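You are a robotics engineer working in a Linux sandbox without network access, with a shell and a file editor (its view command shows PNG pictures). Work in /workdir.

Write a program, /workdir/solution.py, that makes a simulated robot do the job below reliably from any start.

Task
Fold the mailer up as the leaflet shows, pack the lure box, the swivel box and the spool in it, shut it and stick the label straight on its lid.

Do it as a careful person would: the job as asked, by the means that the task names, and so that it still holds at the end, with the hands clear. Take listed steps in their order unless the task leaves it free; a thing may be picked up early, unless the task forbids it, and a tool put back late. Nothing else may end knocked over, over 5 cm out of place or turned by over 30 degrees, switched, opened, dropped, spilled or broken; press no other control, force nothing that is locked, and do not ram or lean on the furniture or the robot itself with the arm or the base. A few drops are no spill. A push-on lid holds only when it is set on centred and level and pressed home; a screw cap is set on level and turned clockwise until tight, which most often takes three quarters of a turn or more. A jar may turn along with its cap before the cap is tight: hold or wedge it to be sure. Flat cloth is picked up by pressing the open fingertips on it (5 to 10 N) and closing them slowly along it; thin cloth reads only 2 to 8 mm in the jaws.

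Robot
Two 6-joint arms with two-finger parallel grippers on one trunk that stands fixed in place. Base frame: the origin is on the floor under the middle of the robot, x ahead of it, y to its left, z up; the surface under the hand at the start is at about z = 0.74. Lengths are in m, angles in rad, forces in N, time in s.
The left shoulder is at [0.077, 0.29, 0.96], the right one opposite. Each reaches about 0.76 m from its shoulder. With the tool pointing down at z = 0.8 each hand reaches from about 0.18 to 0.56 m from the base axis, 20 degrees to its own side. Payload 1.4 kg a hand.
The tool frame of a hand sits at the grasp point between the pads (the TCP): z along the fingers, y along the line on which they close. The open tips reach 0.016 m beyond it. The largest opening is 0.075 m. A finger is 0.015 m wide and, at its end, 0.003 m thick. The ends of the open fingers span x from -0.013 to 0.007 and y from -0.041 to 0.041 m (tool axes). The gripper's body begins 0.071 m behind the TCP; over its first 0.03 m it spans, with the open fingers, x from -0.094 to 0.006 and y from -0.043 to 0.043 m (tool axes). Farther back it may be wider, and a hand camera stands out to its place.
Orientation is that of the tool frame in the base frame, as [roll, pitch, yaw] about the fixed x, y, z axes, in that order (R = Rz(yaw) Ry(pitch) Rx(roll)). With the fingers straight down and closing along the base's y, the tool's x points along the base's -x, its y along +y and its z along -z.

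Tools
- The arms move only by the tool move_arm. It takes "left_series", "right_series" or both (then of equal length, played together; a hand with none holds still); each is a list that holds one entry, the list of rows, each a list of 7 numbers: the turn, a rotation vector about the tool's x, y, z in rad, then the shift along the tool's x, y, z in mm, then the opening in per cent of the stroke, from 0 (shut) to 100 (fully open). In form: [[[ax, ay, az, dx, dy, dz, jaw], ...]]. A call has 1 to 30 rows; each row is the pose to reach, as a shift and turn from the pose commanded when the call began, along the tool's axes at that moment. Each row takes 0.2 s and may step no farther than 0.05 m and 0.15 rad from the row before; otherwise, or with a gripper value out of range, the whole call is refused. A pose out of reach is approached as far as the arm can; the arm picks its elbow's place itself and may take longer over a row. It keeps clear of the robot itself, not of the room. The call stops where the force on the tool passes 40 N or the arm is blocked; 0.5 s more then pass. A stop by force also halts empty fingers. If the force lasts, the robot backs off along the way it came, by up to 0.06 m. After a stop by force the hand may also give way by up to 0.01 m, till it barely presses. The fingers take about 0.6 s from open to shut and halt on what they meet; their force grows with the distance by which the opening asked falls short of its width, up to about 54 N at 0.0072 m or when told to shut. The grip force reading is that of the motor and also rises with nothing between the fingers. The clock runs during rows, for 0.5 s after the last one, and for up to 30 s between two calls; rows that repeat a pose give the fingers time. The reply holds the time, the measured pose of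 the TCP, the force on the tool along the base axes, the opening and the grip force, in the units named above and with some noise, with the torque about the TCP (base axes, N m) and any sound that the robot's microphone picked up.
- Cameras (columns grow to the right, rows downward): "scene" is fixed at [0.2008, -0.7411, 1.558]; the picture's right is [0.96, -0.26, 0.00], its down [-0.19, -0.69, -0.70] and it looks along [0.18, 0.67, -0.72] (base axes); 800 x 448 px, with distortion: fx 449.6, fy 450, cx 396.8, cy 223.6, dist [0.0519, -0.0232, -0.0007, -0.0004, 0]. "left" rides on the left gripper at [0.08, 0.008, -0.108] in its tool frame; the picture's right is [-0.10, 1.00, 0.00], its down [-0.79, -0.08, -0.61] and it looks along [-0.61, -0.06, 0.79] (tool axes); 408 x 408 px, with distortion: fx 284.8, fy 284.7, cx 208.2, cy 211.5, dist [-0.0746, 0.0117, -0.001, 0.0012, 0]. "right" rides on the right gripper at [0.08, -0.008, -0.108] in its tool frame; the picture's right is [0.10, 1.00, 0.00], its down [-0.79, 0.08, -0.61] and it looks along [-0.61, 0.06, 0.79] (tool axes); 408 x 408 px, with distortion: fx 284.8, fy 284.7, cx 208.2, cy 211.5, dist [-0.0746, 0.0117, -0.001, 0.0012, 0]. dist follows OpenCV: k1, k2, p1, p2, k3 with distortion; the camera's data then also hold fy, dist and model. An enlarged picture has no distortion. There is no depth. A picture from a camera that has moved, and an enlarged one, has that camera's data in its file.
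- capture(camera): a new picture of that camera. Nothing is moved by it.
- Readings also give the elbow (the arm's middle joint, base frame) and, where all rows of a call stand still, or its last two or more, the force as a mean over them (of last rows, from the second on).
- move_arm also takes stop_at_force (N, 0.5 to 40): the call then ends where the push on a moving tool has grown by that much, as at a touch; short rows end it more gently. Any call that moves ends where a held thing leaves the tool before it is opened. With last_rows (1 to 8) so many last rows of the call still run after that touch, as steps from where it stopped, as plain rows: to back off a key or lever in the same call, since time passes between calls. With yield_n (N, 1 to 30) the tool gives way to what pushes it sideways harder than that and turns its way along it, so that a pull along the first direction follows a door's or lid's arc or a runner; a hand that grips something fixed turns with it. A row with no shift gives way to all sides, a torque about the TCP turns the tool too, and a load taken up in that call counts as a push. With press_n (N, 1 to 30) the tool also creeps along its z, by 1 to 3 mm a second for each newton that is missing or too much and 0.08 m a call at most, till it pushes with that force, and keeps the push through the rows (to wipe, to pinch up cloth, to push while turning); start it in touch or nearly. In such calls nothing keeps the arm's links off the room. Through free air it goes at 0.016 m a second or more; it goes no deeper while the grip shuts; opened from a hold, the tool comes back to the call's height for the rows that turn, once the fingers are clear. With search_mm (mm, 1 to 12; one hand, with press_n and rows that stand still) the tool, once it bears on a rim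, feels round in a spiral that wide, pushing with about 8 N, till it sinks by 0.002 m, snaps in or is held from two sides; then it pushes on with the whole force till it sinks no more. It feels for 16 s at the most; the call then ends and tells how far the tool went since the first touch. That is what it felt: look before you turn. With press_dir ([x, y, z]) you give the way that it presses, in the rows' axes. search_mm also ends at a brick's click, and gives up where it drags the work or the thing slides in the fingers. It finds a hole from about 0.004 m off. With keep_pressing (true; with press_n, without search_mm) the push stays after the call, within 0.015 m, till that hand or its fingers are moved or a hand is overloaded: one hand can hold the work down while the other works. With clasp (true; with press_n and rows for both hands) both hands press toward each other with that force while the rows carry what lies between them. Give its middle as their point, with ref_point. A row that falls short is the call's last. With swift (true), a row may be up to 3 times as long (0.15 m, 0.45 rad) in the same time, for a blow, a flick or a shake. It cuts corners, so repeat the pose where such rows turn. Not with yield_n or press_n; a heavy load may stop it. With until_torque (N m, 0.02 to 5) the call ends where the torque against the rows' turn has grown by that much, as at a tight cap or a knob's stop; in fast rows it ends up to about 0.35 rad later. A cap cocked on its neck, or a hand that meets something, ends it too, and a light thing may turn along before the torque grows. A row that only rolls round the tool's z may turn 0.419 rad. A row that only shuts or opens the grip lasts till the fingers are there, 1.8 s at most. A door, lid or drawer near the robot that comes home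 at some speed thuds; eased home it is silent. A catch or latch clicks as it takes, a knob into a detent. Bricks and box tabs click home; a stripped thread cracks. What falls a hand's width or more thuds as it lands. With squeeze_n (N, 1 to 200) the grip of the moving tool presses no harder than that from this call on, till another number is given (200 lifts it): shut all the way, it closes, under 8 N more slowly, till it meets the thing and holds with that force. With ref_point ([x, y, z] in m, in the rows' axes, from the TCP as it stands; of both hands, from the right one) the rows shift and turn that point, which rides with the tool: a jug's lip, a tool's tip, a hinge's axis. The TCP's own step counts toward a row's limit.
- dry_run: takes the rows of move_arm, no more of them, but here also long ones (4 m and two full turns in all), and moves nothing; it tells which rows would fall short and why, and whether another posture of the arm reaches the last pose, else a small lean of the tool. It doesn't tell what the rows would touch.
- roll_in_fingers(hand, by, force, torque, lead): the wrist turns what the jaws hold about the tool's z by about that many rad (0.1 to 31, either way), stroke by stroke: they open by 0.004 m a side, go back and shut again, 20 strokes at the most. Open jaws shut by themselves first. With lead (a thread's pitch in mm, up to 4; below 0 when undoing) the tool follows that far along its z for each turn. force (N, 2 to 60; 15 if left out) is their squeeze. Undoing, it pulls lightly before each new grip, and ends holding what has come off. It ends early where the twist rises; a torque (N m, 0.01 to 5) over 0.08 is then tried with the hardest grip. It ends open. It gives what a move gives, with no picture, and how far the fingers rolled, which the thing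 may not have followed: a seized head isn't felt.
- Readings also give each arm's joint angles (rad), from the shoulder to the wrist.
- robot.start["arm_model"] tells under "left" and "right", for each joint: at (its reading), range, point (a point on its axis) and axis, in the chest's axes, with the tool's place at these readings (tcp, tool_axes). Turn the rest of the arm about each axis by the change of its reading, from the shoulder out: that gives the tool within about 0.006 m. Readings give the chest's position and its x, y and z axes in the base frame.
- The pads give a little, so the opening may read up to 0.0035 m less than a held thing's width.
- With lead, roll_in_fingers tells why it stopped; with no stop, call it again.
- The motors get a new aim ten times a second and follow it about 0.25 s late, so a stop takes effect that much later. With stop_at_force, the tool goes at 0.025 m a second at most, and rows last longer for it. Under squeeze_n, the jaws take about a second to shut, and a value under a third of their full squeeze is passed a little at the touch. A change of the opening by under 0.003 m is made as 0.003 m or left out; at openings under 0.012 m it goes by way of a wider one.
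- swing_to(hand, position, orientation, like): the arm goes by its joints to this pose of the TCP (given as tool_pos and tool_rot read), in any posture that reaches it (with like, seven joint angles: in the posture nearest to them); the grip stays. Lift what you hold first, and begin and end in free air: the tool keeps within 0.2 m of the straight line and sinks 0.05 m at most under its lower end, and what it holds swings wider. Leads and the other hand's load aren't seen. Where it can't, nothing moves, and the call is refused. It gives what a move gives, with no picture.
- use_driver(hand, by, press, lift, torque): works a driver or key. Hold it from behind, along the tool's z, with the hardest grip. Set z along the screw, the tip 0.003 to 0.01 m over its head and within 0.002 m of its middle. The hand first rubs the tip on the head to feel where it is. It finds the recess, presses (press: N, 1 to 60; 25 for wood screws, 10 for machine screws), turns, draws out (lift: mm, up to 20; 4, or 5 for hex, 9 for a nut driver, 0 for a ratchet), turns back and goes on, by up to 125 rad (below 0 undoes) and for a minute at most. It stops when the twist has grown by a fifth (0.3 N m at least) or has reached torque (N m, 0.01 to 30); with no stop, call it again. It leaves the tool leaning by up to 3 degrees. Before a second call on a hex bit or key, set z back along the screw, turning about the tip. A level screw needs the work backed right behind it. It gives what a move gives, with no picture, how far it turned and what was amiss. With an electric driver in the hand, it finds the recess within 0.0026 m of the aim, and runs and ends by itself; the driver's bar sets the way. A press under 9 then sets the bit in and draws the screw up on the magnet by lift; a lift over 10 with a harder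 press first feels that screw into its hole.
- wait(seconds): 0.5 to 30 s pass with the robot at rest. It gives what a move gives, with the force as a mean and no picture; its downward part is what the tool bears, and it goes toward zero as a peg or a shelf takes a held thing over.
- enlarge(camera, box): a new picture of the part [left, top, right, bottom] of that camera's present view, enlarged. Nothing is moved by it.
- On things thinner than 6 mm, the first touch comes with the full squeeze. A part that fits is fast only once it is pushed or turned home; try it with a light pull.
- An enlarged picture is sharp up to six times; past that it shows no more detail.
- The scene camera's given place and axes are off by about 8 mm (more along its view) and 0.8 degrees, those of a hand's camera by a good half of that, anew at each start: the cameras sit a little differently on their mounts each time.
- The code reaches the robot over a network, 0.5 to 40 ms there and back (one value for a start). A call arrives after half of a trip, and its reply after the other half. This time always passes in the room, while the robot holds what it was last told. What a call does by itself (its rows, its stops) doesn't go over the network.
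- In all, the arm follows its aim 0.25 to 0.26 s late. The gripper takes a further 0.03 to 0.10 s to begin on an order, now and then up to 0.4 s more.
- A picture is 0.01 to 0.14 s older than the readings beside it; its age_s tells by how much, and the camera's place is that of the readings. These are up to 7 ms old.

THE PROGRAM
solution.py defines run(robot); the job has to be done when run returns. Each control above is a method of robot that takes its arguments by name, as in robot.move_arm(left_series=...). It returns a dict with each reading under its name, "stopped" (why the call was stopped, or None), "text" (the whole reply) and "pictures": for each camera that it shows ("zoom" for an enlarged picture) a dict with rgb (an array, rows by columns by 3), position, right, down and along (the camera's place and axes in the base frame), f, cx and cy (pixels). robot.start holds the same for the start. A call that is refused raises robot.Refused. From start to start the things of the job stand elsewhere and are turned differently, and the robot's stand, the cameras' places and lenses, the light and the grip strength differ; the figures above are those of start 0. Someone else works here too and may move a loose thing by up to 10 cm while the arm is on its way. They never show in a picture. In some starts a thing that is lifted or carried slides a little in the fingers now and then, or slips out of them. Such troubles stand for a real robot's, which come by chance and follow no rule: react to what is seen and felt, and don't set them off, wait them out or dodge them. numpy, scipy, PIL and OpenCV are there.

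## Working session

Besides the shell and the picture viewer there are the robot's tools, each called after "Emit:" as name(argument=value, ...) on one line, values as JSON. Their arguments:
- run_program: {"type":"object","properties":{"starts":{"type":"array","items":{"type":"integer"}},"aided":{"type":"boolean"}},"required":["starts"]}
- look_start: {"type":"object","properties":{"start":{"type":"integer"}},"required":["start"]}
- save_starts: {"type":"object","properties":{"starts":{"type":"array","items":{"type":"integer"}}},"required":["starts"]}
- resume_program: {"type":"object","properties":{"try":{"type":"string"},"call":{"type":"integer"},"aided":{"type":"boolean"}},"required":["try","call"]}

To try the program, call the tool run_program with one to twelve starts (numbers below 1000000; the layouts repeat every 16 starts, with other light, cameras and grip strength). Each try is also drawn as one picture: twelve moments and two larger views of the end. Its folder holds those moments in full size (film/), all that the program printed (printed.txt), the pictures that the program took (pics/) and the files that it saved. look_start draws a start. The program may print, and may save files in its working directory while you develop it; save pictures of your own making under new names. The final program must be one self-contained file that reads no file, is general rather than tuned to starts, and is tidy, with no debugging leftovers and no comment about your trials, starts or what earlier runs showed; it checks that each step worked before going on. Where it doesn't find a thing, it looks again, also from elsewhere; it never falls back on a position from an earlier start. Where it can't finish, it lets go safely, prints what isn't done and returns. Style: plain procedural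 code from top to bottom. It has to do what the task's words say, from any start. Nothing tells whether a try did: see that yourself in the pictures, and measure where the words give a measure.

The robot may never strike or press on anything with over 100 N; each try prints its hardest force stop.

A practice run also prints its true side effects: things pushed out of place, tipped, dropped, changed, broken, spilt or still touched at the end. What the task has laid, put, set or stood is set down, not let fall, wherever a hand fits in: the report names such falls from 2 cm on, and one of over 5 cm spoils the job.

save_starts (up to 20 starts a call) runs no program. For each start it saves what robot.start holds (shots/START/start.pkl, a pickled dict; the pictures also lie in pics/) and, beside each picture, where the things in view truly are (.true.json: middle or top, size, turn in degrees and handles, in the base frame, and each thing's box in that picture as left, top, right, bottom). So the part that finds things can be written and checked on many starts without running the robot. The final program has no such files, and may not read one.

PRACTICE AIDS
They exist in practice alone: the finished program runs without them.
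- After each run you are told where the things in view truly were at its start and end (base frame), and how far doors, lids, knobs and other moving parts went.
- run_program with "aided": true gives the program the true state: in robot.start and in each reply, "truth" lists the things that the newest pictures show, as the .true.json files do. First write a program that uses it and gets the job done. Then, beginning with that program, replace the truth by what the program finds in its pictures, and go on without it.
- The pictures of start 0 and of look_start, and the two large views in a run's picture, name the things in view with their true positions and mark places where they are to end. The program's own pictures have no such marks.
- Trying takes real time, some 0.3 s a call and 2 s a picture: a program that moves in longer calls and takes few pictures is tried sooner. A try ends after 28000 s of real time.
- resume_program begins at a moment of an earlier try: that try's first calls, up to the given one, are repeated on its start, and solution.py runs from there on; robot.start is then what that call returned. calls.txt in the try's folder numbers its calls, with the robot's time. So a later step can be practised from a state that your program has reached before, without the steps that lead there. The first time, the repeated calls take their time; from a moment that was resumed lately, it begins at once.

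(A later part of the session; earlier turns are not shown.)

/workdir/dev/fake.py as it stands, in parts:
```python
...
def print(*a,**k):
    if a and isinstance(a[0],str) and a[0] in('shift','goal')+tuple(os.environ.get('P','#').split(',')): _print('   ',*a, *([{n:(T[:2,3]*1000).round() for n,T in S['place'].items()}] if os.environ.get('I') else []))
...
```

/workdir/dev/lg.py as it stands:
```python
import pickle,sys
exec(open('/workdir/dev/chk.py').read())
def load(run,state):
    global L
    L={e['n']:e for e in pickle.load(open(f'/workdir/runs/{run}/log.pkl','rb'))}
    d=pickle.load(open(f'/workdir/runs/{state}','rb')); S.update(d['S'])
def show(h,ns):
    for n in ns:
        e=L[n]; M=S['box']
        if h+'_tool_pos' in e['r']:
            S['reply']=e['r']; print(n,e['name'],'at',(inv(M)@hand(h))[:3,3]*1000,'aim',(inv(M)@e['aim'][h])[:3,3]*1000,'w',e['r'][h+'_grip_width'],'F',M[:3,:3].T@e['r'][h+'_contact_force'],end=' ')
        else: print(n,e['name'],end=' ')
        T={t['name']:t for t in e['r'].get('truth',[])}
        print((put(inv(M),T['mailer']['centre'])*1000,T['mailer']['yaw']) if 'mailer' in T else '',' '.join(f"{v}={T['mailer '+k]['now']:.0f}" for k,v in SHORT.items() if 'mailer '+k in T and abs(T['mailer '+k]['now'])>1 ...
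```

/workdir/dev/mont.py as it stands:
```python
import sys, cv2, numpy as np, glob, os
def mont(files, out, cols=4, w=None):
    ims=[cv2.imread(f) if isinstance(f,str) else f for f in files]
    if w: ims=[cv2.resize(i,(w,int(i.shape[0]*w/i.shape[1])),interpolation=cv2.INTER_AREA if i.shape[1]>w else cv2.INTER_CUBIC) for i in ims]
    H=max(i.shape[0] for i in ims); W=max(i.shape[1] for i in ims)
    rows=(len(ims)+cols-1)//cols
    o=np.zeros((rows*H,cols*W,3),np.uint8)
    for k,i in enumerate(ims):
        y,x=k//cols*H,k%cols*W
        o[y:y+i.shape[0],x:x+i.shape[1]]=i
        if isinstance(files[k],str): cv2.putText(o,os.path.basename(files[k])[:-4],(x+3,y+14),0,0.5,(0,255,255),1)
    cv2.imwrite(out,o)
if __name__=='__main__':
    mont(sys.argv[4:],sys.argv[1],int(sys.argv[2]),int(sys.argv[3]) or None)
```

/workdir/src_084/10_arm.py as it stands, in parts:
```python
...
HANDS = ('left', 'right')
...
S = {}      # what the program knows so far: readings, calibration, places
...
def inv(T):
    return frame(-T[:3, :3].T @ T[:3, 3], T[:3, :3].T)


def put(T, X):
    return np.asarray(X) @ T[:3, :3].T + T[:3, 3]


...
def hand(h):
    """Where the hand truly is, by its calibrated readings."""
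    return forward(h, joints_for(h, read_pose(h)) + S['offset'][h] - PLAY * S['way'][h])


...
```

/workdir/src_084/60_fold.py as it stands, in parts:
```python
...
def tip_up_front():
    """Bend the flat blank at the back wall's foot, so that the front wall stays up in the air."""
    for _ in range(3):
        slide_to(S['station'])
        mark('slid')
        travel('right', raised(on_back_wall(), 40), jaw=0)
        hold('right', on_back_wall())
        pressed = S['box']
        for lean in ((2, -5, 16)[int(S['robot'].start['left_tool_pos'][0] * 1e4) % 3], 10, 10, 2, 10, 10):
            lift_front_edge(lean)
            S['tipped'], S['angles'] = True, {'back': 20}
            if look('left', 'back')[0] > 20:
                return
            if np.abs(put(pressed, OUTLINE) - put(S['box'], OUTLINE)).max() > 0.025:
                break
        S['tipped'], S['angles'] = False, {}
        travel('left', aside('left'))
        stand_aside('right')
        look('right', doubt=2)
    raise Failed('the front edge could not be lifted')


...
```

View /workdir/v/a.jpg

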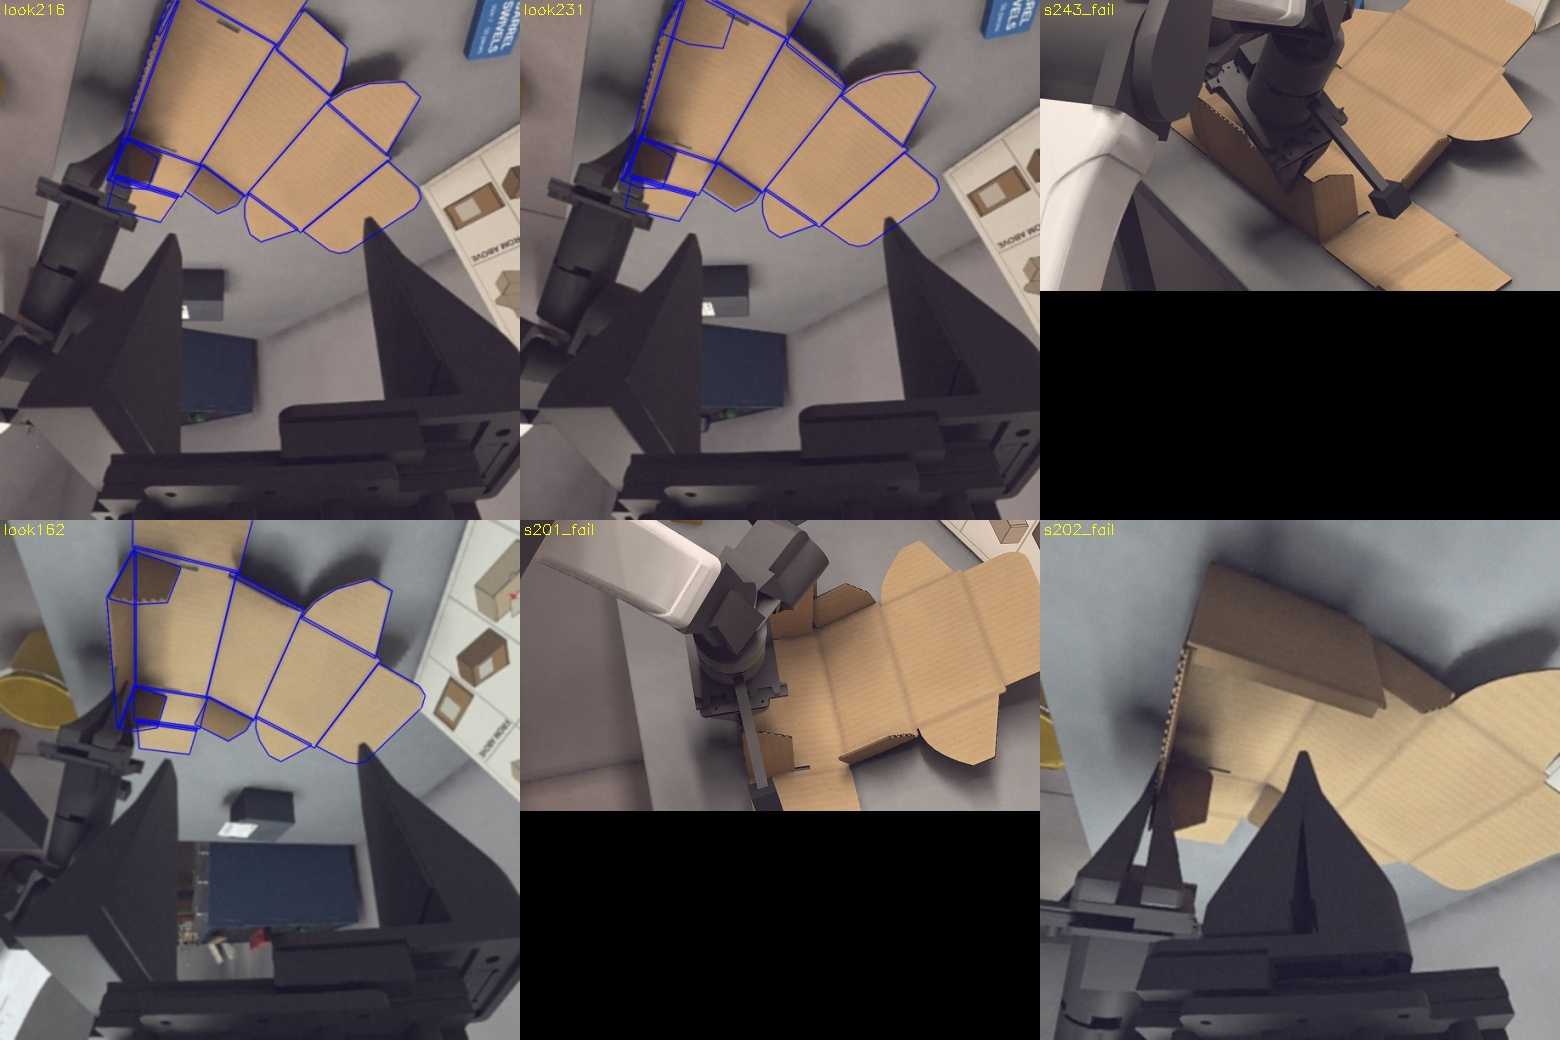

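```bash
cd /workdir; cat > /tmp/a.py <<'E'
exec(open('/workdir/dev/lg.py').read())
load('084_start34','084_start34/state_E2.pkl')
show('left',range(222,244))
for n in range(222,244):
    t=L[n]['r']['text']; print(n,[x for x in t.split('\n') if not x.startswith(('left_','right_','time','chest'))][:3])
print(S['offset'])
E
python3 /tmp/a.py | cut -c1-250; cat src/45_plan.py
```

```text
222 move_arm at [-123.3   62.7   34.8] aim [-119.6   57.5   29.9] w 0.0 F [ 1.4 -5.3  1.8] (array([3.5, 7.6, 1. ]), -87.0) F=81 lbe=61 rfe=91 rbe=64
223 move_arm at [-162.2   48.3   74.3] aim [-160.5   43.8   71.7] w 0.0 F [ 0.7 -0.7 -2.3] (array([3.5, 7.6, 1. ]), -87.0) F=81 lbe=61 rfe=91 rbe=64
224 move_arm at [-165.8  -81.7   98.3] aim [-164.9  -79.1   98.5] w 0.0 F [-1.6  2.8  0.1] (array([3.5, 7.6, 1. ]), -87.0) F=81 B=26 rfe=91 rbe=64
225 move_arm at [-122.3  -75.2   42.5] aim [-121.9  -71.    43.8] w 0.0 F [-0.8  0.8  1.3] (array([3.5, 7.6, 1. ]), -87.0) F=81 lbe=61 rfe=91 rbe=64
226 move_arm at [-63.7 -48.5  47.5] aim [-63.8 -43.6  47.6] w 0.0 F [-1.   5.1 -0.4] (array([4.6, 9.6, 1. ]), -88.0) F=81 B=26 lfe=12 lbe=61 rfe=91 rbe=64
227 capture (array([4.6, 9.6, 1. ]), -88.0) F=81 B=26 lfe=12 lbe=61 rfe=91 rbe=64
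228 move_arm at [-107.2  -24.7   52.8] aim [-106.9  -27.3   50. ] w 0.0 F [ 1.5  2.  -1.4] (array([4.6, 9.6, 1. ]), -88.0) F=81 lfe=12 lbe=61 rfe=91 rbe=64
229 move_arm at [-131.6  -25.   123.8] aim [-131.4  -31.9  121.2] w 0.0 F [ 0.8 -1.1 -1.9] (array([4.6, 9.6, 1. ]), -88.0) F=81 B=26 lfe=12 lbe=61 rfe=91 rbe=64
230 move_arm at [-147.6    5.8  262.6] aim [-147.2    3.2  261. ] w 0.075 F [-0.9 -5.8 -3.5] (array([4.6, 9.6, 1. ]), -88.0) F=81 B=26 lfe=12 lbe=61 rfe=91 rbe=64
231 capture (array([4.6, 9.6, 1. ]), -88.0) F=81 B=26 lfe=12 lbe=61 rfe=91 rbe=64
232 move_arm at [-147.7    3.8  261.3] aim [-147.2    3.2  261. ] w 0.075 F [-0.6 -5.1 -2.5] (array([4.6, 9.6, 1. ]), -88.0) F=89 B=26 lfe=12 lbe=61 rfe=91 rbe=64
233 move_arm at [-259.    -6.7   74.7] aim [-258.1   -1.1   76.5] w 0.0 F [-0.3  0.   1.8] (array([4.6, 9.6, 1. ]), -88.0) F=89 B=26 lfe=12 rfe=91 rbe=64
234 move_arm at [-259.7   -3.1   74. ] aim [-258.1   -1.1   76.5] w 0.0 F [ 0.1 -1.2  2. ] (array([ 4.5,  7.6, 14. ]), -86.0) F=86 B=26 lfe=12 rfe=91 rbe=64 rO=6
235 move_arm at [-260.1   -4.1   15.4] aim [-258.1   -1.1   16.5] w 0.0 F [-0.5  0.7  1.6] (array([ 3.5,  7.6, 14. ]), -86.0) F=86 B=26 lfe=12 rfe=91 rbe=64 rO=6
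236 move_arm at [-238.    -0.1   17.9] aim [-240.1   -1.1   16.5] w 0.0 F [-4.1  3.9 -1.7] (array([ 5.6,  9.6, 14. ]), -87.0) F=85 B=26 lfe=12 rfe=91 rbe=64 rO=6
237 move_arm at [-233.1   -0.8   18.3] aim [-240.1   -1.1   16.5] w 0.0 F [-2.   3.9 -1.4] (array([9.6, 8.4, 1. ]), -87.0) F=89 B=26 lfe=12 lO=4 lT=9 lI=8 rfe=91 rbe=64
238 capture (array([8.6, 8.5, 1. ]), -87.0) F=89 B=26 lfe=12 lbe=61 lO=4 lT=9 lI=8 rfe=91 rbe=64
239 move_arm at [-75.1 -14.4  63.1] aim [-89.4   0.   25.7] w 0.0623 F [-0.4  1.3  1.8] (array([8.6, 8.5, 1. ]), -87.0) F=89 B=26 lfe=12 lbe=61 rfe=91 rbe=64
240 move_arm at [-94.7  -1.2  24.5] aim [-89.4   0.   25.7] w 0.0211 F [1.8 2.4 0.6] (array([8.6, 8.5, 1. ]), -87.0) F=89 B=26 lfe=12 lbe=61 rfe=91 rbe=64
241 move_arm at [-90.6  -1.   24.1] aim [-89.8   0.   24.7] w 0.0 F [-1.4 -2.   0.3] (array([8.6, 8.5, 1. ]), -87.0) F=89 B=26 lfe=12 lbe=61 rfe=91 rbe=64
242 capture (array([8.6, 8.5, 1. ]), -87.0) F=89 B=26 lfe=12 lbe=61 rfe=91 rbe=64
243 enlarge (array([8.6, 8.5, 1. ]), -87.0) F=89 B=26 lfe=12 lbe=61 rfe=91 rbe=64
222 ["left joints allow a turn about the tool's z of: [2.269, -1.745]"]
223 ["left joints allow a turn about the tool's z of: [2.269, -1.92]"]
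224 ["left joints allow a turn about the tool's z of: [0.175, -4.014]"]
225 ["left joints allow a turn about the tool's z of: [0.349, -3.84]"]
226 ["left joints allow a turn about the tool's z of: [0.524, -3.491]"]
227 ['taken']
228 ["left joints allow a turn about the tool's z of: [0.349, -3.665]"]
229 ["left joints allow a turn about the tool's z of: [0.349, -3.84]"]
230 ["left joints allow a turn about the tool's z of: [1.047, -2.967]"]
231 ['taken']
232 ["right joints allow a turn about the tool's z of: [3.142, -1.047]"]
233 ["left joints allow a turn about the tool's z of: [1.92, -2.269]"]
234 ["right joints allow a turn about the tool's z of: [3.142, -1.047]"]
235 ["left joints allow a turn about the tool's z of: [1.92, -2.269]"]
236 ["left joints allow a turn about the tool's z of: [1.92, -2.269]"]
237 ["right joints allow a turn about the tool's z of: [3.142, -1.047]"]
238 ['taken']
239 ["left joints allow a turn about the tool's z of: [2.443, -1.745]"]
240 ["left joints allow a turn about the tool's z of: [2.269, -1.92]"]
241 ["left joints allow a turn about the tool's z of: [2.269, -1.745]"]
242 ['taken']
243 ['2.90 times; it has an f, cx and cy of its own']
{'left': array([-0. , -0. ,  0.1, -0. , -0. ,  0. ]), 'right': array([ 0. , -0. ,  0.1, -0.1,  0. ,  0.1])}


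# ---------------------------------------------------------------- room to move

def studded(corners):
    """The corners of a solid and points between them."""
    return np.unique(((corners[:, None] + corners) / 2).reshape(-1, 3).round(3), axis=0)


OPEN_FINGERS = np.array([[x, s * y, z] for s in (-1, 1) for x, y, z in [
    (0, 41, 0), (6, 45, -29), (-22, 43, -15), (-39, 45, -29), (-66, 52, -53), (6, 52, -53)]]) / 1000
BODY = np.vstack([studded(corners) for corners in GRIPPER])


def hand_points(T, jaw=100):
    fingers = OPEN_FINGERS - np.sign(OPEN_FINGERS) * [0, 0.000375 * (100 - jaw), 0]
    return put(T, np.vstack([fingers, BODY]))


def clearance(X, but=()):
    """How far each point is from the wall, the leaflet, the robot's stand and the things on the table."""
    gap = np.minimum(sample(S['open'], cells(X)), X[:, 0] - 0.13)
    for name, T in S['place'].items():
        if name not in but:
            corners, inside = solid(name), put(inv(T), X)
            gap = np.minimum(gap, np.maximum(corners.min(0) - inside, inside - corners.max(0)).max(1))
    return gap


def tightness(margins):
    """A cost that grows fast as the smallest of these margins (m) shrinks."""
    return np.sum(np.exp(-np.clip(margins, -0.2, 1) / 0.008))


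def reach(h, T):
    """The room in the joints as a margin."""
    return 0.15 * room(h, T)


def ease(poses):
    """The least margin at these poses, a list of (hand, pose, opening)."""
    return min(min(reach(h, T), clearance(hand_points(T, jaw)).min()) for h, T, jaw in poses)


def way_room(h, *stops):
    """The least margin on the way through these stops, other than that from the items on the table."""
    way = [T for A, B in zip((S['aim'][h],) + stops, stops) for T in arc(h, A, B)]
    return min(min(reach(h, T) + 0.01, clearance(hand_points(T, 60), ITEMS).min()) for T in way[len(way) // 8:])


def card_points(angles):
    """Points on the mailer, in its frame."""
    return np.vstack([put(panel(name, angles), studded(slab)) for name, slab in SLABS.items()])


def best_place(poses, angles, yaws, but=(), cost=lambda M: 0):
    """The mailer's place at which the hands have most room for these poses, a list of (hand, pose, opening)."""
    poses = [(h, inv(S['box']) @ T, jaw) for h, T, jaw in poses]
    hands, card = np.array([hand_points(T, jaw) for _, T, jaw in poses]), card_points(angles)

    def price(x, y, yaw):
        M = flat(x, y, np.radians(yaw))
        over = S['front edge'] + 0.012 - put(M, SLABS['floor'])[:, 0].min()
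        gaps = clearance(put(M, hands.reshape(-1, 3)), but).reshape(len(poses), -1).min(1)
        return (tightness([reach(h, M @ T) for h, T, _ in poses]) + tightness(gaps) + cost(M) + 1e5 * max(over, 0)
                + 3 * tightness(clearance(put(M, card), but).min() + 0.005))

    here = (*S['box'][:2, 3], np.degrees(yaw_of(S['box'])))
    tried = {v: price(*v) for v in [here, *product(np.arange(0.37, 0.53, 0.025), np.arange(-0.15, 0.16, 0.035), yaws)]}
    for step in (1, 0.5, 0.5):
        for v in sorted(tried, key=tried.get)[:int(4 * step)]:
            tried.update({w: price(*w) for w in product(*[(c - step * d, c, c + step * d) for c, d in zip(v, (0.012, 0.016, 4))])})
    x, y, yaw = min(tried, key=tried.get)
    return flat(x, y, np.radians(yaw))
```

```bash
cd /workdir; for d in runs/084_start*; do echo $d; grep -A1 -E "scooped|dragged|pressed" $d/out.txt | grep -v '^--' | sed -E 's/M\(([0-9-]+,[0-9-]+),741,(y[0-9-]+),t0\)/\1 \2/; s/ (lbe|rbe|lfe|rfe)~?=[0-9]+//g' | awk '/^\[/{printf "\n%s",$0; next}{printf "  | %s",$0}' | grep -v scooped | cut -c1-150; echo; done
```

```text
runs/084_start32

[174] dragged: 455,77 y-97 F=89 B=25 lO=90 lT=88 lI=93  | 1 [ -3.6 -11.6 -16.8]
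[201] dragged: 460,86 y-96 F=89 B=25 lO=90 lT=87 lI~=93 rO=90 rT=83 rI=97  | 1 [ -5.9  -8.5 -13.9]

runs/084_start33

[227] dragged: 396,-38 y-107 F=88 B=26 lO=90 lT=89 lI=91  | 1 [ -5.4 -10.1 -17.8]
[254] dragged: 399,-32 y-106 F=89 B=26 lO=90 lT=88 lI~=91 rO=90 rT=83 rI=97  | 1 [-2.3 -5.6 -9.6]

runs/084_start34


runs/084_start35

[206] dragged: 419,49 y-98 F=89 B=26 lO=90 lT=84 lI=96  | 1 [ -4.2 -11.5 -16.2]
[237] dragged: 422,54 y-98 F=89 B=26 lO=90 lT=83 lI=96 rO=90 rT=83 rI=97  | 1 [ -3.   -7.  -11.7]

runs/084_start36

[189] dragged: 466,64 y-93 F=88 B=27 lO=90 lT=86 lI=94  | 1 [ -3.8  -8.1 -10.3]
[220] dragged: 472,69 y-93 F=89 B~=27 lO=90 lT=86 lI=94 rO=90 rT=86 rI=94  | 1 [ -1.8  -7.6 -13.2]

runs/084_start38

[179] dragged: 480,56 y-91 F=89 B=24 lO=90 lT=88 lI=92  | 1 [ -2.5  -9.9 -19.2]
[206] dragged: 484,65 y-90 F=90 B=24 lO=90 lT=87 lI~=92 rO=90 rT=83 rI=97  | 1 [ -5.2  -7.7 -11.4]

runs/084_start39

[216] dragged: 442,-52 y-102 F=88 B=26 lO=90 lT=86 lI=94  | 1 [ -3.7 -11.1 -17.3]
[246] dragged: 406,-12 y-93 F=89 B~=26 lO=90 lT=86 lI=94 rO=90 rT=85 rI=96  | 1 [ -2.   -7.1 -10. ]

runs/084_start40

[175] dragged: 422,18 y-94 F=88 B=25 lO=90 lT=70 lI=111  | 0 [-3.6 -7.8 -2.1]
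[178] dragged: 422,18 y-94 F=88 B=25 lO=90 lT=70 lI=110  | 0 [-3.5 -7.6 -2.5]
[185] pressed: 422,18 y-94 F=88 B~=25 lO=90 lT=70 lI=109  | 0 [ 0.7 -0.6 -2.7]
[191] pressed: 422,18 y-94 F=88 B~=25 lO=90 lT=70 lI=108  | 0 [ 1.3 -2.  -3.5]
[197] pressed: 422,19 y-94 F=88 B~=25 lO=90 lT=70 lI=108  | 0 [ 1.6 -3.2 -4.9]

runs/084_start42

[198] dragged: 476,-54 y-102 F=88 B=27 lO=90 lT=86 lI=94  | 1 [ -6.3  -6.9 -10.2]
[225] dragged: 482,-46 y-101 F=89 B=27 lO=90 lT=85 lI=94 rO=90 rT=84 rI=96  | 1 [ -3.6  -7.4 -10.2]

runs/084_start43

[219] dragged: 480,36 y-94 F=89 B=27 lO=90 lT=88 lI=92  | 1 [ -3.5  -9.9 -15.5]
[249] dragged: 479,60 y-93 F=89 B=27 lO=90 lT=87 lI=92 rO=90 rT=86 rI=95  | 1 [-3.3 -5.8 -7.3]

runs/084_start44

[235] dragged: 418,66 y-97 F=88 B=18 Lid~=-1 lO=90 lT=84 lI=96 lW~=-1  | 1 [ -4.1 -10.2 -11.8]
[276] dragged: 361,139 y-96 F=90 B~=18 Lid~=-1 lO=90 lT=84 lI=96 lW~=-1 rO=90 rT=83 rI=98  | 1 [-7.6 -1.5 -6.9]

runs/084_start46

[188] dragged: 368,-63 y-105 F=88 B=26 lO=90 lT=88 lI=92  | 1 [ -1.8 -11.4 -18.3]
[233] dragged: 385,-65 y-102 F=89 B~=26 lO=90 lT=87 lI~=92 rO=90 rT=81 rI=100  | 1 [-4.4 -1.8  1.3]
```

```bash
cd /workdir; cat > /tmp/a.py <<'E'
exec(open('/workdir/dev/lg.py').read())
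np.set_printoptions(precision=1,suppress=True)
import glob,re
for d in sorted(glob.glob('/workdir/runs/084_start*')):
    run=d.split('/')[-1]
    ns=[int(x) for x in re.findall(r'\[(\d+)\] dragged',open(d+'/out.txt').read())]
    for i,n in enumerate(ns):
        h='left' if i==0 or '40' in run else 'right'
        load(run,run+('/state_E2.pkl' if h=='left' else '/state_H2.pkl'))
        out=run[-2:]+h[0]
        for k in range(n-3,n):
            e=L[k]; S['reply']=e['r']; M=S['box']
            if e['name']!='move_arm': continue
            T={t['name']:t for t in e['r'].get('truth',[])}
            s=' '.join(f"{T['mailer '+h+' '+q]['now']:.0f}" for q in ('wall top','inner wall') if 'mailer '+h+' '+q in T)
            out+=f" | w{e['r'][h+'_grip_width']*1000:.1f} g{e['r'][h+'_grip_force']:.0f} z{(inv(M)@hand(h))[2,3]*1000:.0f} Fz{e['r'][h+'_contact_force'][2]:.0f} {s} {'CL' if 'click' in e['r']['text'] else ''}"
        print(out)
E
python3 /tmp/a.py | cut -c1-250
```

```text
32l | w8.5 g55 z28 Fz4 68 112  | w9.0 g12 z28 Fz4 68 112  | w9.3 g10 z7 Fz15 88 93 CL
32r | w8.5 g54 z33 Fz-3 69 112  | w9.2 g12 z33 Fz-3 68 112  | w9.3 g10 z10 Fz17 83 97 CL
33l | w8.6 g55 z27 Fz2 72 108  | w9.4 g12 z27 Fz1 72 108  | w9.4 g9 z5 Fz14 89 91 CL
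33r | w8.6 g45 z30 Fz-2 72 108  | w9.4 g11 z30 Fz-2 72 108  | w9.4 g8 z13 Fz15 83 97 CL
35l | w8.7 g54 z27 Fz5 71 109  | w9.3 g11 z27 Fz3 71 109  | w9.3 g9 z7 Fz14 84 96 CL
35r | w8.4 g54 z32 Fz-2 69 111  | w9.0 g12 z32 Fz-2 69 111  | w9.3 g10 z12 Fz17 83 97 CL
36l | w8.5 g60 z28 Fz3 69 111  | w9.2 g13 z28 Fz2 69 111  | w9.5 g12 z14 Fz18 86 94 CL
36r | w8.5 g60 z31 Fz-2 69 111  | w9.0 g13 z31 Fz-3 69 111  | w9.4 g10 z11 Fz17 86 94 CL
38l | w8.4 g57 z31 Fz3 69 111  | w9.0 g13 z31 Fz0 69 111  | w9.3 g10 z5 Fz14 88 92 CL
38r | w8.4 g56 z34 Fz-2 70 110  | w9.0 g12 z34 Fz-1 70 110  | w9.3 g9 z13 Fz21 83 97 CL
39l | w8.4 g56 z31 Fz0 70 110  | w9.1 g12 z31 Fz-2 70 110  | w9.1 g9 z7 Fz16 86 94 CL
39r | w8.4 g57 z31 Fz-2 70 110  | w9.1 g12 z31 Fz-2 70 110  | w9.1 g11 z14 Fz18 85 96 CL
40l | w8.9 g38 z29 Fz1 69 111  | w8.9 g38 z29 Fz0 69 111  | w8.6 g37 z22 Fz23 70 111 
40l | w8.6 g37 z22 Fz24 70 110  | w8.6 g38 z22 Fz25 70 110 
42l | w8.7 g51 z31 Fz-1 68 112  | w9.0 g13 z31 Fz-1 68 112  | w9.8 g13 z12 Fz19 86 94 CL
42r | w8.7 g51 z31 Fz1 73 107  | w9.2 g13 z31 Fz-1 73 107  | w9.2 g10 z14 Fz18 84 96 CL
43l | w8.8 g51 z31 Fz2 69 111  | w9.1 g13 z30 Fz1 69 111  | w9.5 g8 z9 Fz17 88 92 CL
43r | w8.8 g48 z34 Fz-2 70 110  | w9.1 g12 z34 Fz-3 70 110  | w9.5 g10 z17 Fz20 86 95 CL
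44l | w8.7 g51 z27 Fz2 70 110  | w9.1 g13 z27 Fz4 70 110  | w9.5 g8 z12 Fz17 84 96 CL
44r | w9.2 g9 z17 Fz0 83 98 
46l | w8.5 g53 z29 Fz-1 69 112  | w9.2 g13 z29 Fz-1 68 112  | w9.4 g9 z4 Fz14 88 92 CL
46r | w9.2 g11 z27 Fz2 81 100 
```

```bash
cd /workdir; cat > /tmp/a.py <<'E'
import pickle
for run,ns in (('084_start40',list(range(168,181))+[139,140,141]),('084_start46',range(226,236)),('084_start44',range(270,279))):
    L={e['n']:e for e in pickle.load(open(f'/workdir/runs/{run}/log.pkl','rb'))}
    print(run,'max',max(e['r'].get('left_grip_force',0) for e in L.values()),max(e['r'].get('right_grip_force',0) for e in L.values()))
    for n in ns:
        e=L[n]; r=e['r']
        if 'left_grip_width' in r: print(n,e['name'],e['args'],round(r['time'],1),r['left_grip_width'],r['left_grip_force'],r['right_grip_width'],r['right_grip_force'],r['stopped'],[x for x in r['text'].split('\n') if not x.startswith(('left_','right_','time','chest','left j','right j'))][:3])
E
python3 /tmp/a.py | cut -c1-250; cat src/75_label.py
```

```text
084_start40 max 60.6 60.5
168 move_arm {} 321.9 0.0 44.7 0.0022 60.1 None []
170 move_arm {} 328.5 0.0622 0.0 0.0022 60.1 None []
171 move_arm {} 332.0 0.0211 1.8 0.0022 60.3 None []
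172 move_arm {} 333.5 0.0089 37.5 0.0022 60.2 None []
173 move_arm {'squeeze_n': 9} 334.9 0.0089 37.5 0.0022 59.8 None []
174 move_arm {} 337.0 0.0086 37.3 0.0022 60.4 None []
176 move_arm {'squeeze_n': 6} 338.3 0.0086 37.1 0.0022 59.5 None []
177 move_arm {} 340.8 0.0086 37.8 0.0022 60.1 None []
179 move_arm {} 342.2 0.0086 37.4 0.0022 60.3 None []
180 move_arm {'squeeze_n': 200} 343.7 0.0298 0.0 0.0022 59.7 None []
139 move_arm {} 261.6 0.0022 59.6 0.0022 59.7 None []
140 move_arm {} 263.7 0.0343 0.1 0.0022 59.6 None []
141 move_arm {} 265.6 0.0343 0.2 0.0022 59.7 None []
084_start46 max 53.8 53.7
226 swing_to {'hand': 'left', 'position': [0.3446, -0.0005000000000000004, 0.7927], 'like': [0.702, 0.597, 0.0, 1.85, 0.417, 1.087, -0.942], 'orientation': [-3.0929999999999995, 0.5500000000000003, 1.4419999999999997]} 434.9 0.0021 53.4 0.0092 11.8 N
227 swing_to {'hand': 'right', 'position': [0.3503, -0.1395, 0.7857], 'like': [0.606, 0.295, 0.0, 2.412, -0.019, 1.946, 0.742], 'orientation': [3.079, 0.5760000000000001, 2.8990000000000005]} 435.7 0.0021 53.2 0.0092 11.6 None []
228 move_arm {} 436.8 0.0021 52.8 0.0092 11.4 None []
229 move_arm {} 438.0 0.0021 53.0 0.0092 11.4 None ["right hand out of reach, approached as far as the arm can: row 3 (row 3: the arm would meet the robot's body; short by 0.028 m and 0.087 rad)"]
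230 swing_to {'hand': 'left', 'position': [0.3446, -0.0006999999999999992, 0.7925], 'like': [0.702, 0.597, 0.0, 1.85, 0.417, 1.087, -0.942], 'orientation': [-3.0929999999999995, 0.5500000000000003, 1.4419999999999997]} 438.8 0.0021 53.4 0.0092 11.6 N
231 swing_to {'hand': 'right', 'position': [0.35, -0.1387, 0.7854], 'like': [0.607, 0.297, 0.0, 2.412, -0.021, 1.946, 0.744], 'orientation': [3.077, 0.5780000000000003, 2.901]} 439.6 0.0021 52.8 0.0092 11.4 None []
232 move_arm {} 440.7 0.0021 53.5 0.0092 11.4 None []
234 move_arm {} 441.5 0.0021 53.0 0.0092 11.7 None []
235 move_arm {'squeeze_n': 200} 443.1 0.0021 53.5 0.0301 0.0 None []
084_start44 max 51.7 51.9
270 swing_to {'hand': 'right', 'position': [0.3417, 0.0536, 0.7731], 'like': [0.991, 0.756, 0.0, 1.655, 0.463, 2.037, 1.002], 'orientation': [-3.131, 0.5340000000000003, 3.07]} 516.9 0.0022 51.1 0.0092 10.1 None []
271 move_arm {} 517.8 0.0022 50.7 0.0092 9.5 None []
272 move_arm {} 519.0 0.0022 51.2 0.0095 10.5 None ["right hand out of reach, approached as far as the arm can: row 3 (row 3: the arm would meet the robot's body; short by 0.029 m and 0.087 rad)"]
273 swing_to {'hand': 'left', 'position': [0.3202, 0.2005, 0.795], 'like': [0.187, 0.304, 0.0, 2.292, 0.548, 1.023, -1.497], 'orientation': [-3.096, 0.5459999999999998, 1.471]} 519.8 0.0022 51.4 0.0092 9.8 None []
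274 swing_to {'hand': 'right', 'position': [0.3414, 0.0538, 0.7716], 'like': [0.991, 0.756, 0.0, 1.662, 0.45, 2.037, 1.002], 'orientation': [-3.1349999999999993, 0.5350000000000001, 3.068]} 520.5 0.0022 51.4 0.0092 9.1 None []
275 move_arm {} 521.5 0.0022 51.2 0.0092 9.2 None []
277 move_arm {} 522.3 0.0022 51.3 0.0092 10.3 None []
278 move_arm {'squeeze_n': 200} 523.9 0.0022 51.0 0.0302 0.1 None []


# ---------------------------------------------------------------- the label
# Its near strip stands out from the feeder. The fingers hold that strip, bent up against the rest.

LID = 75        # the height of the shut mailer (mm)
LABEL_SPOT = frame([0.012, 0, LID / 1000])


def label_bend(L, dip):
    """The frame on the bend of a label that lies at L, with the near strip raised by this angle."""
    return L @ frame([0, -0.011, 0], turn(0, -np.radians(dip)))


def label_pinch(L, across, dip, gap=4.5):
    """The right hand's pose with its fingers over and under the near strip, their tips `gap` mm short of the bend."""
    R = turn(2, np.radians(90 + across)) @ turn(1, -np.pi / 2) @ turn(2, -np.pi / 2) @ np.diag([-1.0, 1, -1])
    return label_bend(L, dip) @ frame([0, -gap / 1000, 0], R)


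def choose_pinch(L):
    """The angles of a pinch that the right hand reaches both at the feeder and on the lid."""
    def ways(angles):
        T, laid = label_pinch(L, *angles), label_pinch(S['box'] @ LABEL_SPOT, *angles)
        return [raised(backed(T, 40), 40), backed(T, 28), T, raised(T, 90), raised(laid, 70), laid, backed(laid, 40)]

    def merit(angles):
        return min(0.025, *(reach('right', T) for T in ways(angles))) - 0.0002 * (abs(angles[0] - 12) + 1.5 * angles[1])

    ranked = sorted([*product((-8, 2, 12, 22), (35, 45, 55)), (32, 55)], key=merit, reverse=True)
    return next((angles for angles in ranked[:7] if reachable({'right': ways(angles)})), ranked[0])


def twist_off(L, T, most):
    """Raise the right end of the pinched label by this angle so that it comes off its backing. False if it holds on."""
    h = 'right'

    def twisted(angle, mm=0):
        return raised(frame(T[:3, 3], L[:3, :3] @ turn(1, -np.radians(angle)) @ L[:3, :3].T @ T[:3, :3]), mm)

    follow(h, [twisted(a) for a in np.repeat(np.linspace(3, most, 5), 4)], np.linspace(0 * UP, 2.5 * UP, 3))
    follow(h, [twisted(most, 12), twisted(most, 12), twisted(most / 2, 14), twisted(0, 15)], [0 * UP], rest=2)
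    print('  twisted', miss(h)); snap2('twisted', h)
    if miss(h)[2] > -7:
        go(h, twisted(0, 30), rest=1)
    return miss(h)[2] > -7


def take_label():
    """Pinch the label's free strip and twist it off the feeder. Returns the angles of the pinch."""
    h, gap = 'right', 4.5
    for attempt in range(6):
        L = S['place']['feeder'] = seek(h, 'label', FEEDER_TOP, S['place']['feeder'])
        angles = choose_pinch(L)
        T = label_pinch(L, *angles, gap)
        travel(h, raised(backed(T, 40), 40), jaw=46)
        go(h, backed(T, 28), rest=1)
        go(h, T, step=0.01, rest=1)
        width = grip(h, 0)
        print('  label', angles, gap, width, miss(h)); snap2('pinch', h)
        if width < 0.001 and twist_off(L, frame(hand(h)[:3, 3], T[:3, :3]), 11 + 2 * attempt):
            go(h, raised(T, 90))
            return angles
        gap += 3 if width >= 0.001 else -1.5
        go(h, T, push=np.zeros(3), jaw=46, rest=3)
        go(h, backed(T, 30), raised(backed(T, 40), 60))
    raise Failed('the label did not come off the feeder')


def held_label(pic, angles):
    """The frame of the label's bend as the right hand holds it, or None if it is not seen there."""
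    image = cv2.morphologyEx(colour_of(pic, 'label'), cv2.MORPH_CLOSE, np.ones((7, 7)))
    evidence = (2 * image - 1) * (pic['hidden'] == 0)
    meant = hand('right') @ inv(label_pinch(np.eye(4), *angles)) @ label_bend(np.eye(4), angles[1])

    def bend(v):
        return meant @ flat(*v[:3], 0)

    def parts(v):
        strip = block((-38, 38), (-22, 0), (0,))
        strip[0] = turn(0, v[4]) @ strip[0]
        return [put(bend(v), strip), put(bend(v) @ frame(R=turn(0, v[3])), block((-38, 38), (0, 44), (0,)))]

    guesses = product((-0.005, 0, 0.005), (-0.005, 0, 0.005), (-0.1, 0, 0.1), np.arange(-0.2, 1.7, 0.2), (0.5,))
    guess = max(guesses, key=lambda v: evidence[shade(pic, parts(v)) > 0].sum())
    v, share = fit_shape(pic, image, parts, guess, [0.004, 0.004, 0.1, 0.3, 0.3], (5, 3, 3))
    print('  held label', v[:2] * 1000, np.degrees(v[2:]), round(share, 2)); draw('held', pic, parts(v))
    return bend(v) if share > 0.6 else None


def laid_label():
    """Where the label lies on the lid, in the mailer's frame, or None."""
    look('left')
    T = find_best([S['picture']], 'label', TABLE + LID / 1000)
    print('  label at', None if T is None else ((inv(S['box']) @ T)[:3, 3] * 1000, np.degrees(wrap(yaw_of(inv(S['box']) @ T), np.pi))))
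    return None if T is None else inv(S['box']) @ T


def on_label(x, y, lean):
    return at('left', [x - 1000 * LABEL_SPOT[0, 3], y, LID], 175, lean)


def lay_label(angles):
    """Bring the label down straight on the lid; the left hand pins it there while the right one draws its fingers away."""
    h = 'right'
    T = label_pinch(S['box'] @ LABEL_SPOT, *angles)
    travel(h, raised(T, 85))
    go(h, raised(T, 45), rest=1)
    for _ in range(3):
        look('left')
        bend = held_label(S['picture'], angles)
        if bend is not None:
            break
    need(bend is not None, 'the label is not in the fingers')
    T = label_bend(S['box'] @ LABEL_SPOT, angles[1]) @ inv(bend) @ hand(h)
    move(h, raised(T, 38), raised(T, 22), step=0.008)
    move(h, T, step=0.004, rest=1)
    move(h, T, push=-2 * UP, rest=2); print('  laid', miss(h))
    mark('D')
    travel('left', raised(on_label(4, 8, 40), 50), jaw=0)
    hold('left', on_label(4, 8, 40), 8)
    T = shifted(T, 0.007 * T[:3, 1] * np.sign(T[2, 1]))
    play({h: [T] * 5}, {h: 19}, {h: np.zeros((1, 3))})
    move(h, shifted(T, along(h, [0, -0.034, 0.004])), step=0.004)
    move(h, shifted(T, along(h, [0.02, -0.04, 0.06])))
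    travel(h, aside(h))
    let_go('left', 12)


def stick_label():
    h = 'left'
    travel(h, aside(h))
    angles = take_label()
    mark('L')
    lay_label(angles)
    for y, x in product((22, 0, -22), (-24, 0, 24)):
        T = on_label(x, y, 25)
        way = line(S['aim'][h], raised(T, 10)) + [raised(T, 6), raised(T, 2), T]
        follow(h, way + [T, T, T, raised(T, 4), raised(T, 10)], np.outer([0] * len(way) + [4, 8, 8, 0], -UP), rest=0)
    go(h, raised(S['aim'][h], 50))
    L = laid_label()
    need(L is not None and abs(wrap(yaw_of(L), np.pi)) < 0.1, 'the label is not straight on the lid')
```

```bash
cd /workdir; cat > /tmp/a.py <<'E'
exec(open('/workdir/dev/lg.py').read())
np.set_printoptions(precision=0,suppress=True)
load('084_start46','084_start46/state_D.pkl')
for n in range(445,470):
    e=L[n]; r=e['r']; M=S['box']
    if 'left_tool_pos' not in r: continue
    S['reply']=r
    T={t['name']:t for t in r.get('truth',[])}
    o=f"{n} {e['name'][:5]} "
    for h in HANDS: o+=f"{h[0]} {(inv(M)@hand(h))[:3,3]*1000} aim {(inv(M)@e['aim'][h])[:3,3]*1000} w{r[h+'_grip_width']*1000:.0f} "
    if 'mailer' in T: o+=f"M{put(inv(M),T['mailer']['centre'])*1000} {T['mailer']['yaw']} Lid {T.get('mailer lid',{}).get('now')} "
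    if 'label' in T: o+=f"L{put(inv(M),T['label']['centre'])*1000} "
    print(o,r['stopped'],[x[:150] for x in r['text'].split('\n') if 'reach' in x or 'heard' in x])
E
python3 /tmp/a.py | cut -c1-330; python3 dev/mont.py v/a.jpg 3 520 runs/084_start46/look415.jpg runs/084_start46/look445.jpg runs/084_start46/s445_held.jpg runs/084_start46/look469.jpg runs/084_start46/s476_end.png
```

```text
446 move_ l [-170.  -52.  252.] aim [-169.  -52.  252.] w74 r [ 23. -11.  92.] aim [21. -9. 96.] w0 M[-10.  12.   1.] -82.0 Lid 91.3 L[10. 12. 95.]  None []
447 move_ l [-170.  -52.  253.] aim [-169.  -52.  252.] w74 r [21. -7. 78.] aim [21. -9. 74.] w0 M[-10.  12.   1.] -82.0 Lid 90.9 L[ 8. 14. 85.]  None []
448 move_ l [-170.  -52.  253.] aim [-169.  -52.  252.] w74 r [21. -8. 77.] aim [21. -9. 74.] w0 M[-10.  12.   1.] -82.0 Lid 90.9 L[ 8. 14. 85.]  None []
449 move_ l [  4.   5. 120.] aim [  8.   8. 125.] w0 r [21. -8. 76.] aim [21. -9. 74.] w0 M[-10.  12.   1.] -82.0 Lid 91.5 L[ 8. 14. 84.]  None []
450 move_ l [ 8.  8. 76.] aim [ 8.  8. 75.] w0 r [22. -8. 76.] aim [21. -9. 74.] w0 M[-9. 12.  2.] -82.0 Lid 91.5 L[ 8. 16. 80.]  None []
451 move_ l [ 7.  8. 73.] aim [ 8.  8. 75.] w0 r [22. -8. 75.] aim [21. -9. 74.] w0 M[-9. 12.  1.] -82.0 Lid 91.5 L[ 9. 16. 80.]  None []
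452 move_ l [ 6.  8. 73.] aim [ 8.  8. 75.] w0 r [22. -3. 83.] aim [21. -5. 79.] w14 M[-9. 12.  1.] -82.0 Lid 91.5 L[ 9. 16. 82.]  None []
453 move_ l [ 15. -10.  73.] aim [ 8.  8. 75.] w0 r [ 29. -31.  84.] aim [ 21. -39.  83.] w14 M[  2. -12.   1.] -86.0 Lid 91.5 L[20. -9. 82.]  None []
454 move_ l [ 20. -10.  75.] aim [ 8.  8. 75.] w0 r [ 44. -49. 131.] aim [ 41. -45. 139.] w14 M[ 21. -44.   2.] -85.0 Lid 75.7 L[ 38. -37.  95.]  None []
455 move_ l [-20. -14.  32.] aim [ 8.  8. 75.] w0 r [250. -90. 160.] aim [251. -98. 160.] w14 M[ 18. -59.   1.] -78.0 Lid 72.7 L[ 36. -51.  88.]  None []
456 move_ l [ 9.  6. 78.] aim [ 8.  8. 75.] w0 r [250. -96. 160.] aim [251. -98. 160.] w14 M[ 18. -59.   1.] -78.0 Lid 72.7 L[ 36. -51.  88.]  None []
457 move_ l [10.  5. 87.] aim [ 8.  8. 87.] w0 r [250. -96. 160.] aim [251. -98. 160.] w14 M[ 18. -59.   1.] -78.0 Lid 72.7 L[ 36. -51.  88.]  None []
458 move_ l [38. 24. 92.] aim [36. 22. 85.] w0 r [250. -96. 161.] aim [251. -98. 160.] w14 M[ 18. -59.   1.] -78.0 Lid 72.7 L[ 36. -51.  88.]  None []
459 move_ l [10. 24. 88.] aim [12. 22. 85.] w0 r [251. -96. 161.] aim [251. -98. 160.] w14 M[ 18. -59.   1.] -78.0 Lid 72.7 L[ 36. -51.  88.]  None []
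460 move_ l [-13.  26.  90.] aim [-12.  22.  85.] w0 r [251. -96. 161.] aim [251. -98. 160.] w14 M[ 18. -59.   1.] -78.0 Lid 72.7 L[ 36. -51.  88.]  None []
461 move_ l [39.  1. 91.] aim [36.  0. 85.] w0 r [251. -95. 161.] aim [251. -98. 160.] w14 M[ 18. -60.   1.] -78.0 Lid 72.7 L[ 36. -52.  88.]  None []
462 move_ l [12.  4. 90.] aim [12.  0. 85.] w0 r [251. -95. 161.] aim [251. -98. 160.] w14 M[ 18. -60.   1.] -78.0 Lid 72.7 L[ 36. -52.  88.]  None []
463 move_ l [-12.   3.  89.] aim [-12.   0.  85.] w0 r [251. -95. 161.] aim [251. -98. 160.] w14 M[ 18. -60.   1.] -78.0 Lid 72.7 L[ 36. -52.  88.]  None []
464 move_ l [ 37. -22.  83.] aim [ 36. -22.  85.] w0 r [251. -95. 161.] aim [251. -98. 160.] w14 M[ 18. -60.   1.] -78.0 Lid 72.7 L[ 36. -52.  88.]  None []
465 move_ l [ 13. -17.  89.] aim [ 12. -22.  85.] w0 r [251. -95. 161.] aim [251. -98. 160.] w14 M[ 19. -69.   1.] -75.0 Lid 72.7 L[ 36. -60.  88.]  None []
466 move_ l [-13. -19.  88.] aim [-12. -22.  85.] w0 r [251. -95. 161.] aim [251. -98. 160.] w14 M[ 19. -70.   1.] -75.0 Lid 72.6 L[ 36. -61.  88.]  None []
467 move_ l [-11. -17. 137.] aim [-12. -22. 135.] w0 r [251. -95. 161.] aim [251. -98. 160.] w14 M[ 19. -70.   1.] -75.0 Lid 72.6 L[ 36. -61.  88.]  None []
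468 move_ l [-169.  -53.  253.] aim [-168.  -54.  252.] w75 r [251. -95. 162.] aim [251. -98. 160.] w14 M[ 19. -70.   1.] -75.0 Lid 72.6 L[ 36. -61.  88.]  None []
```

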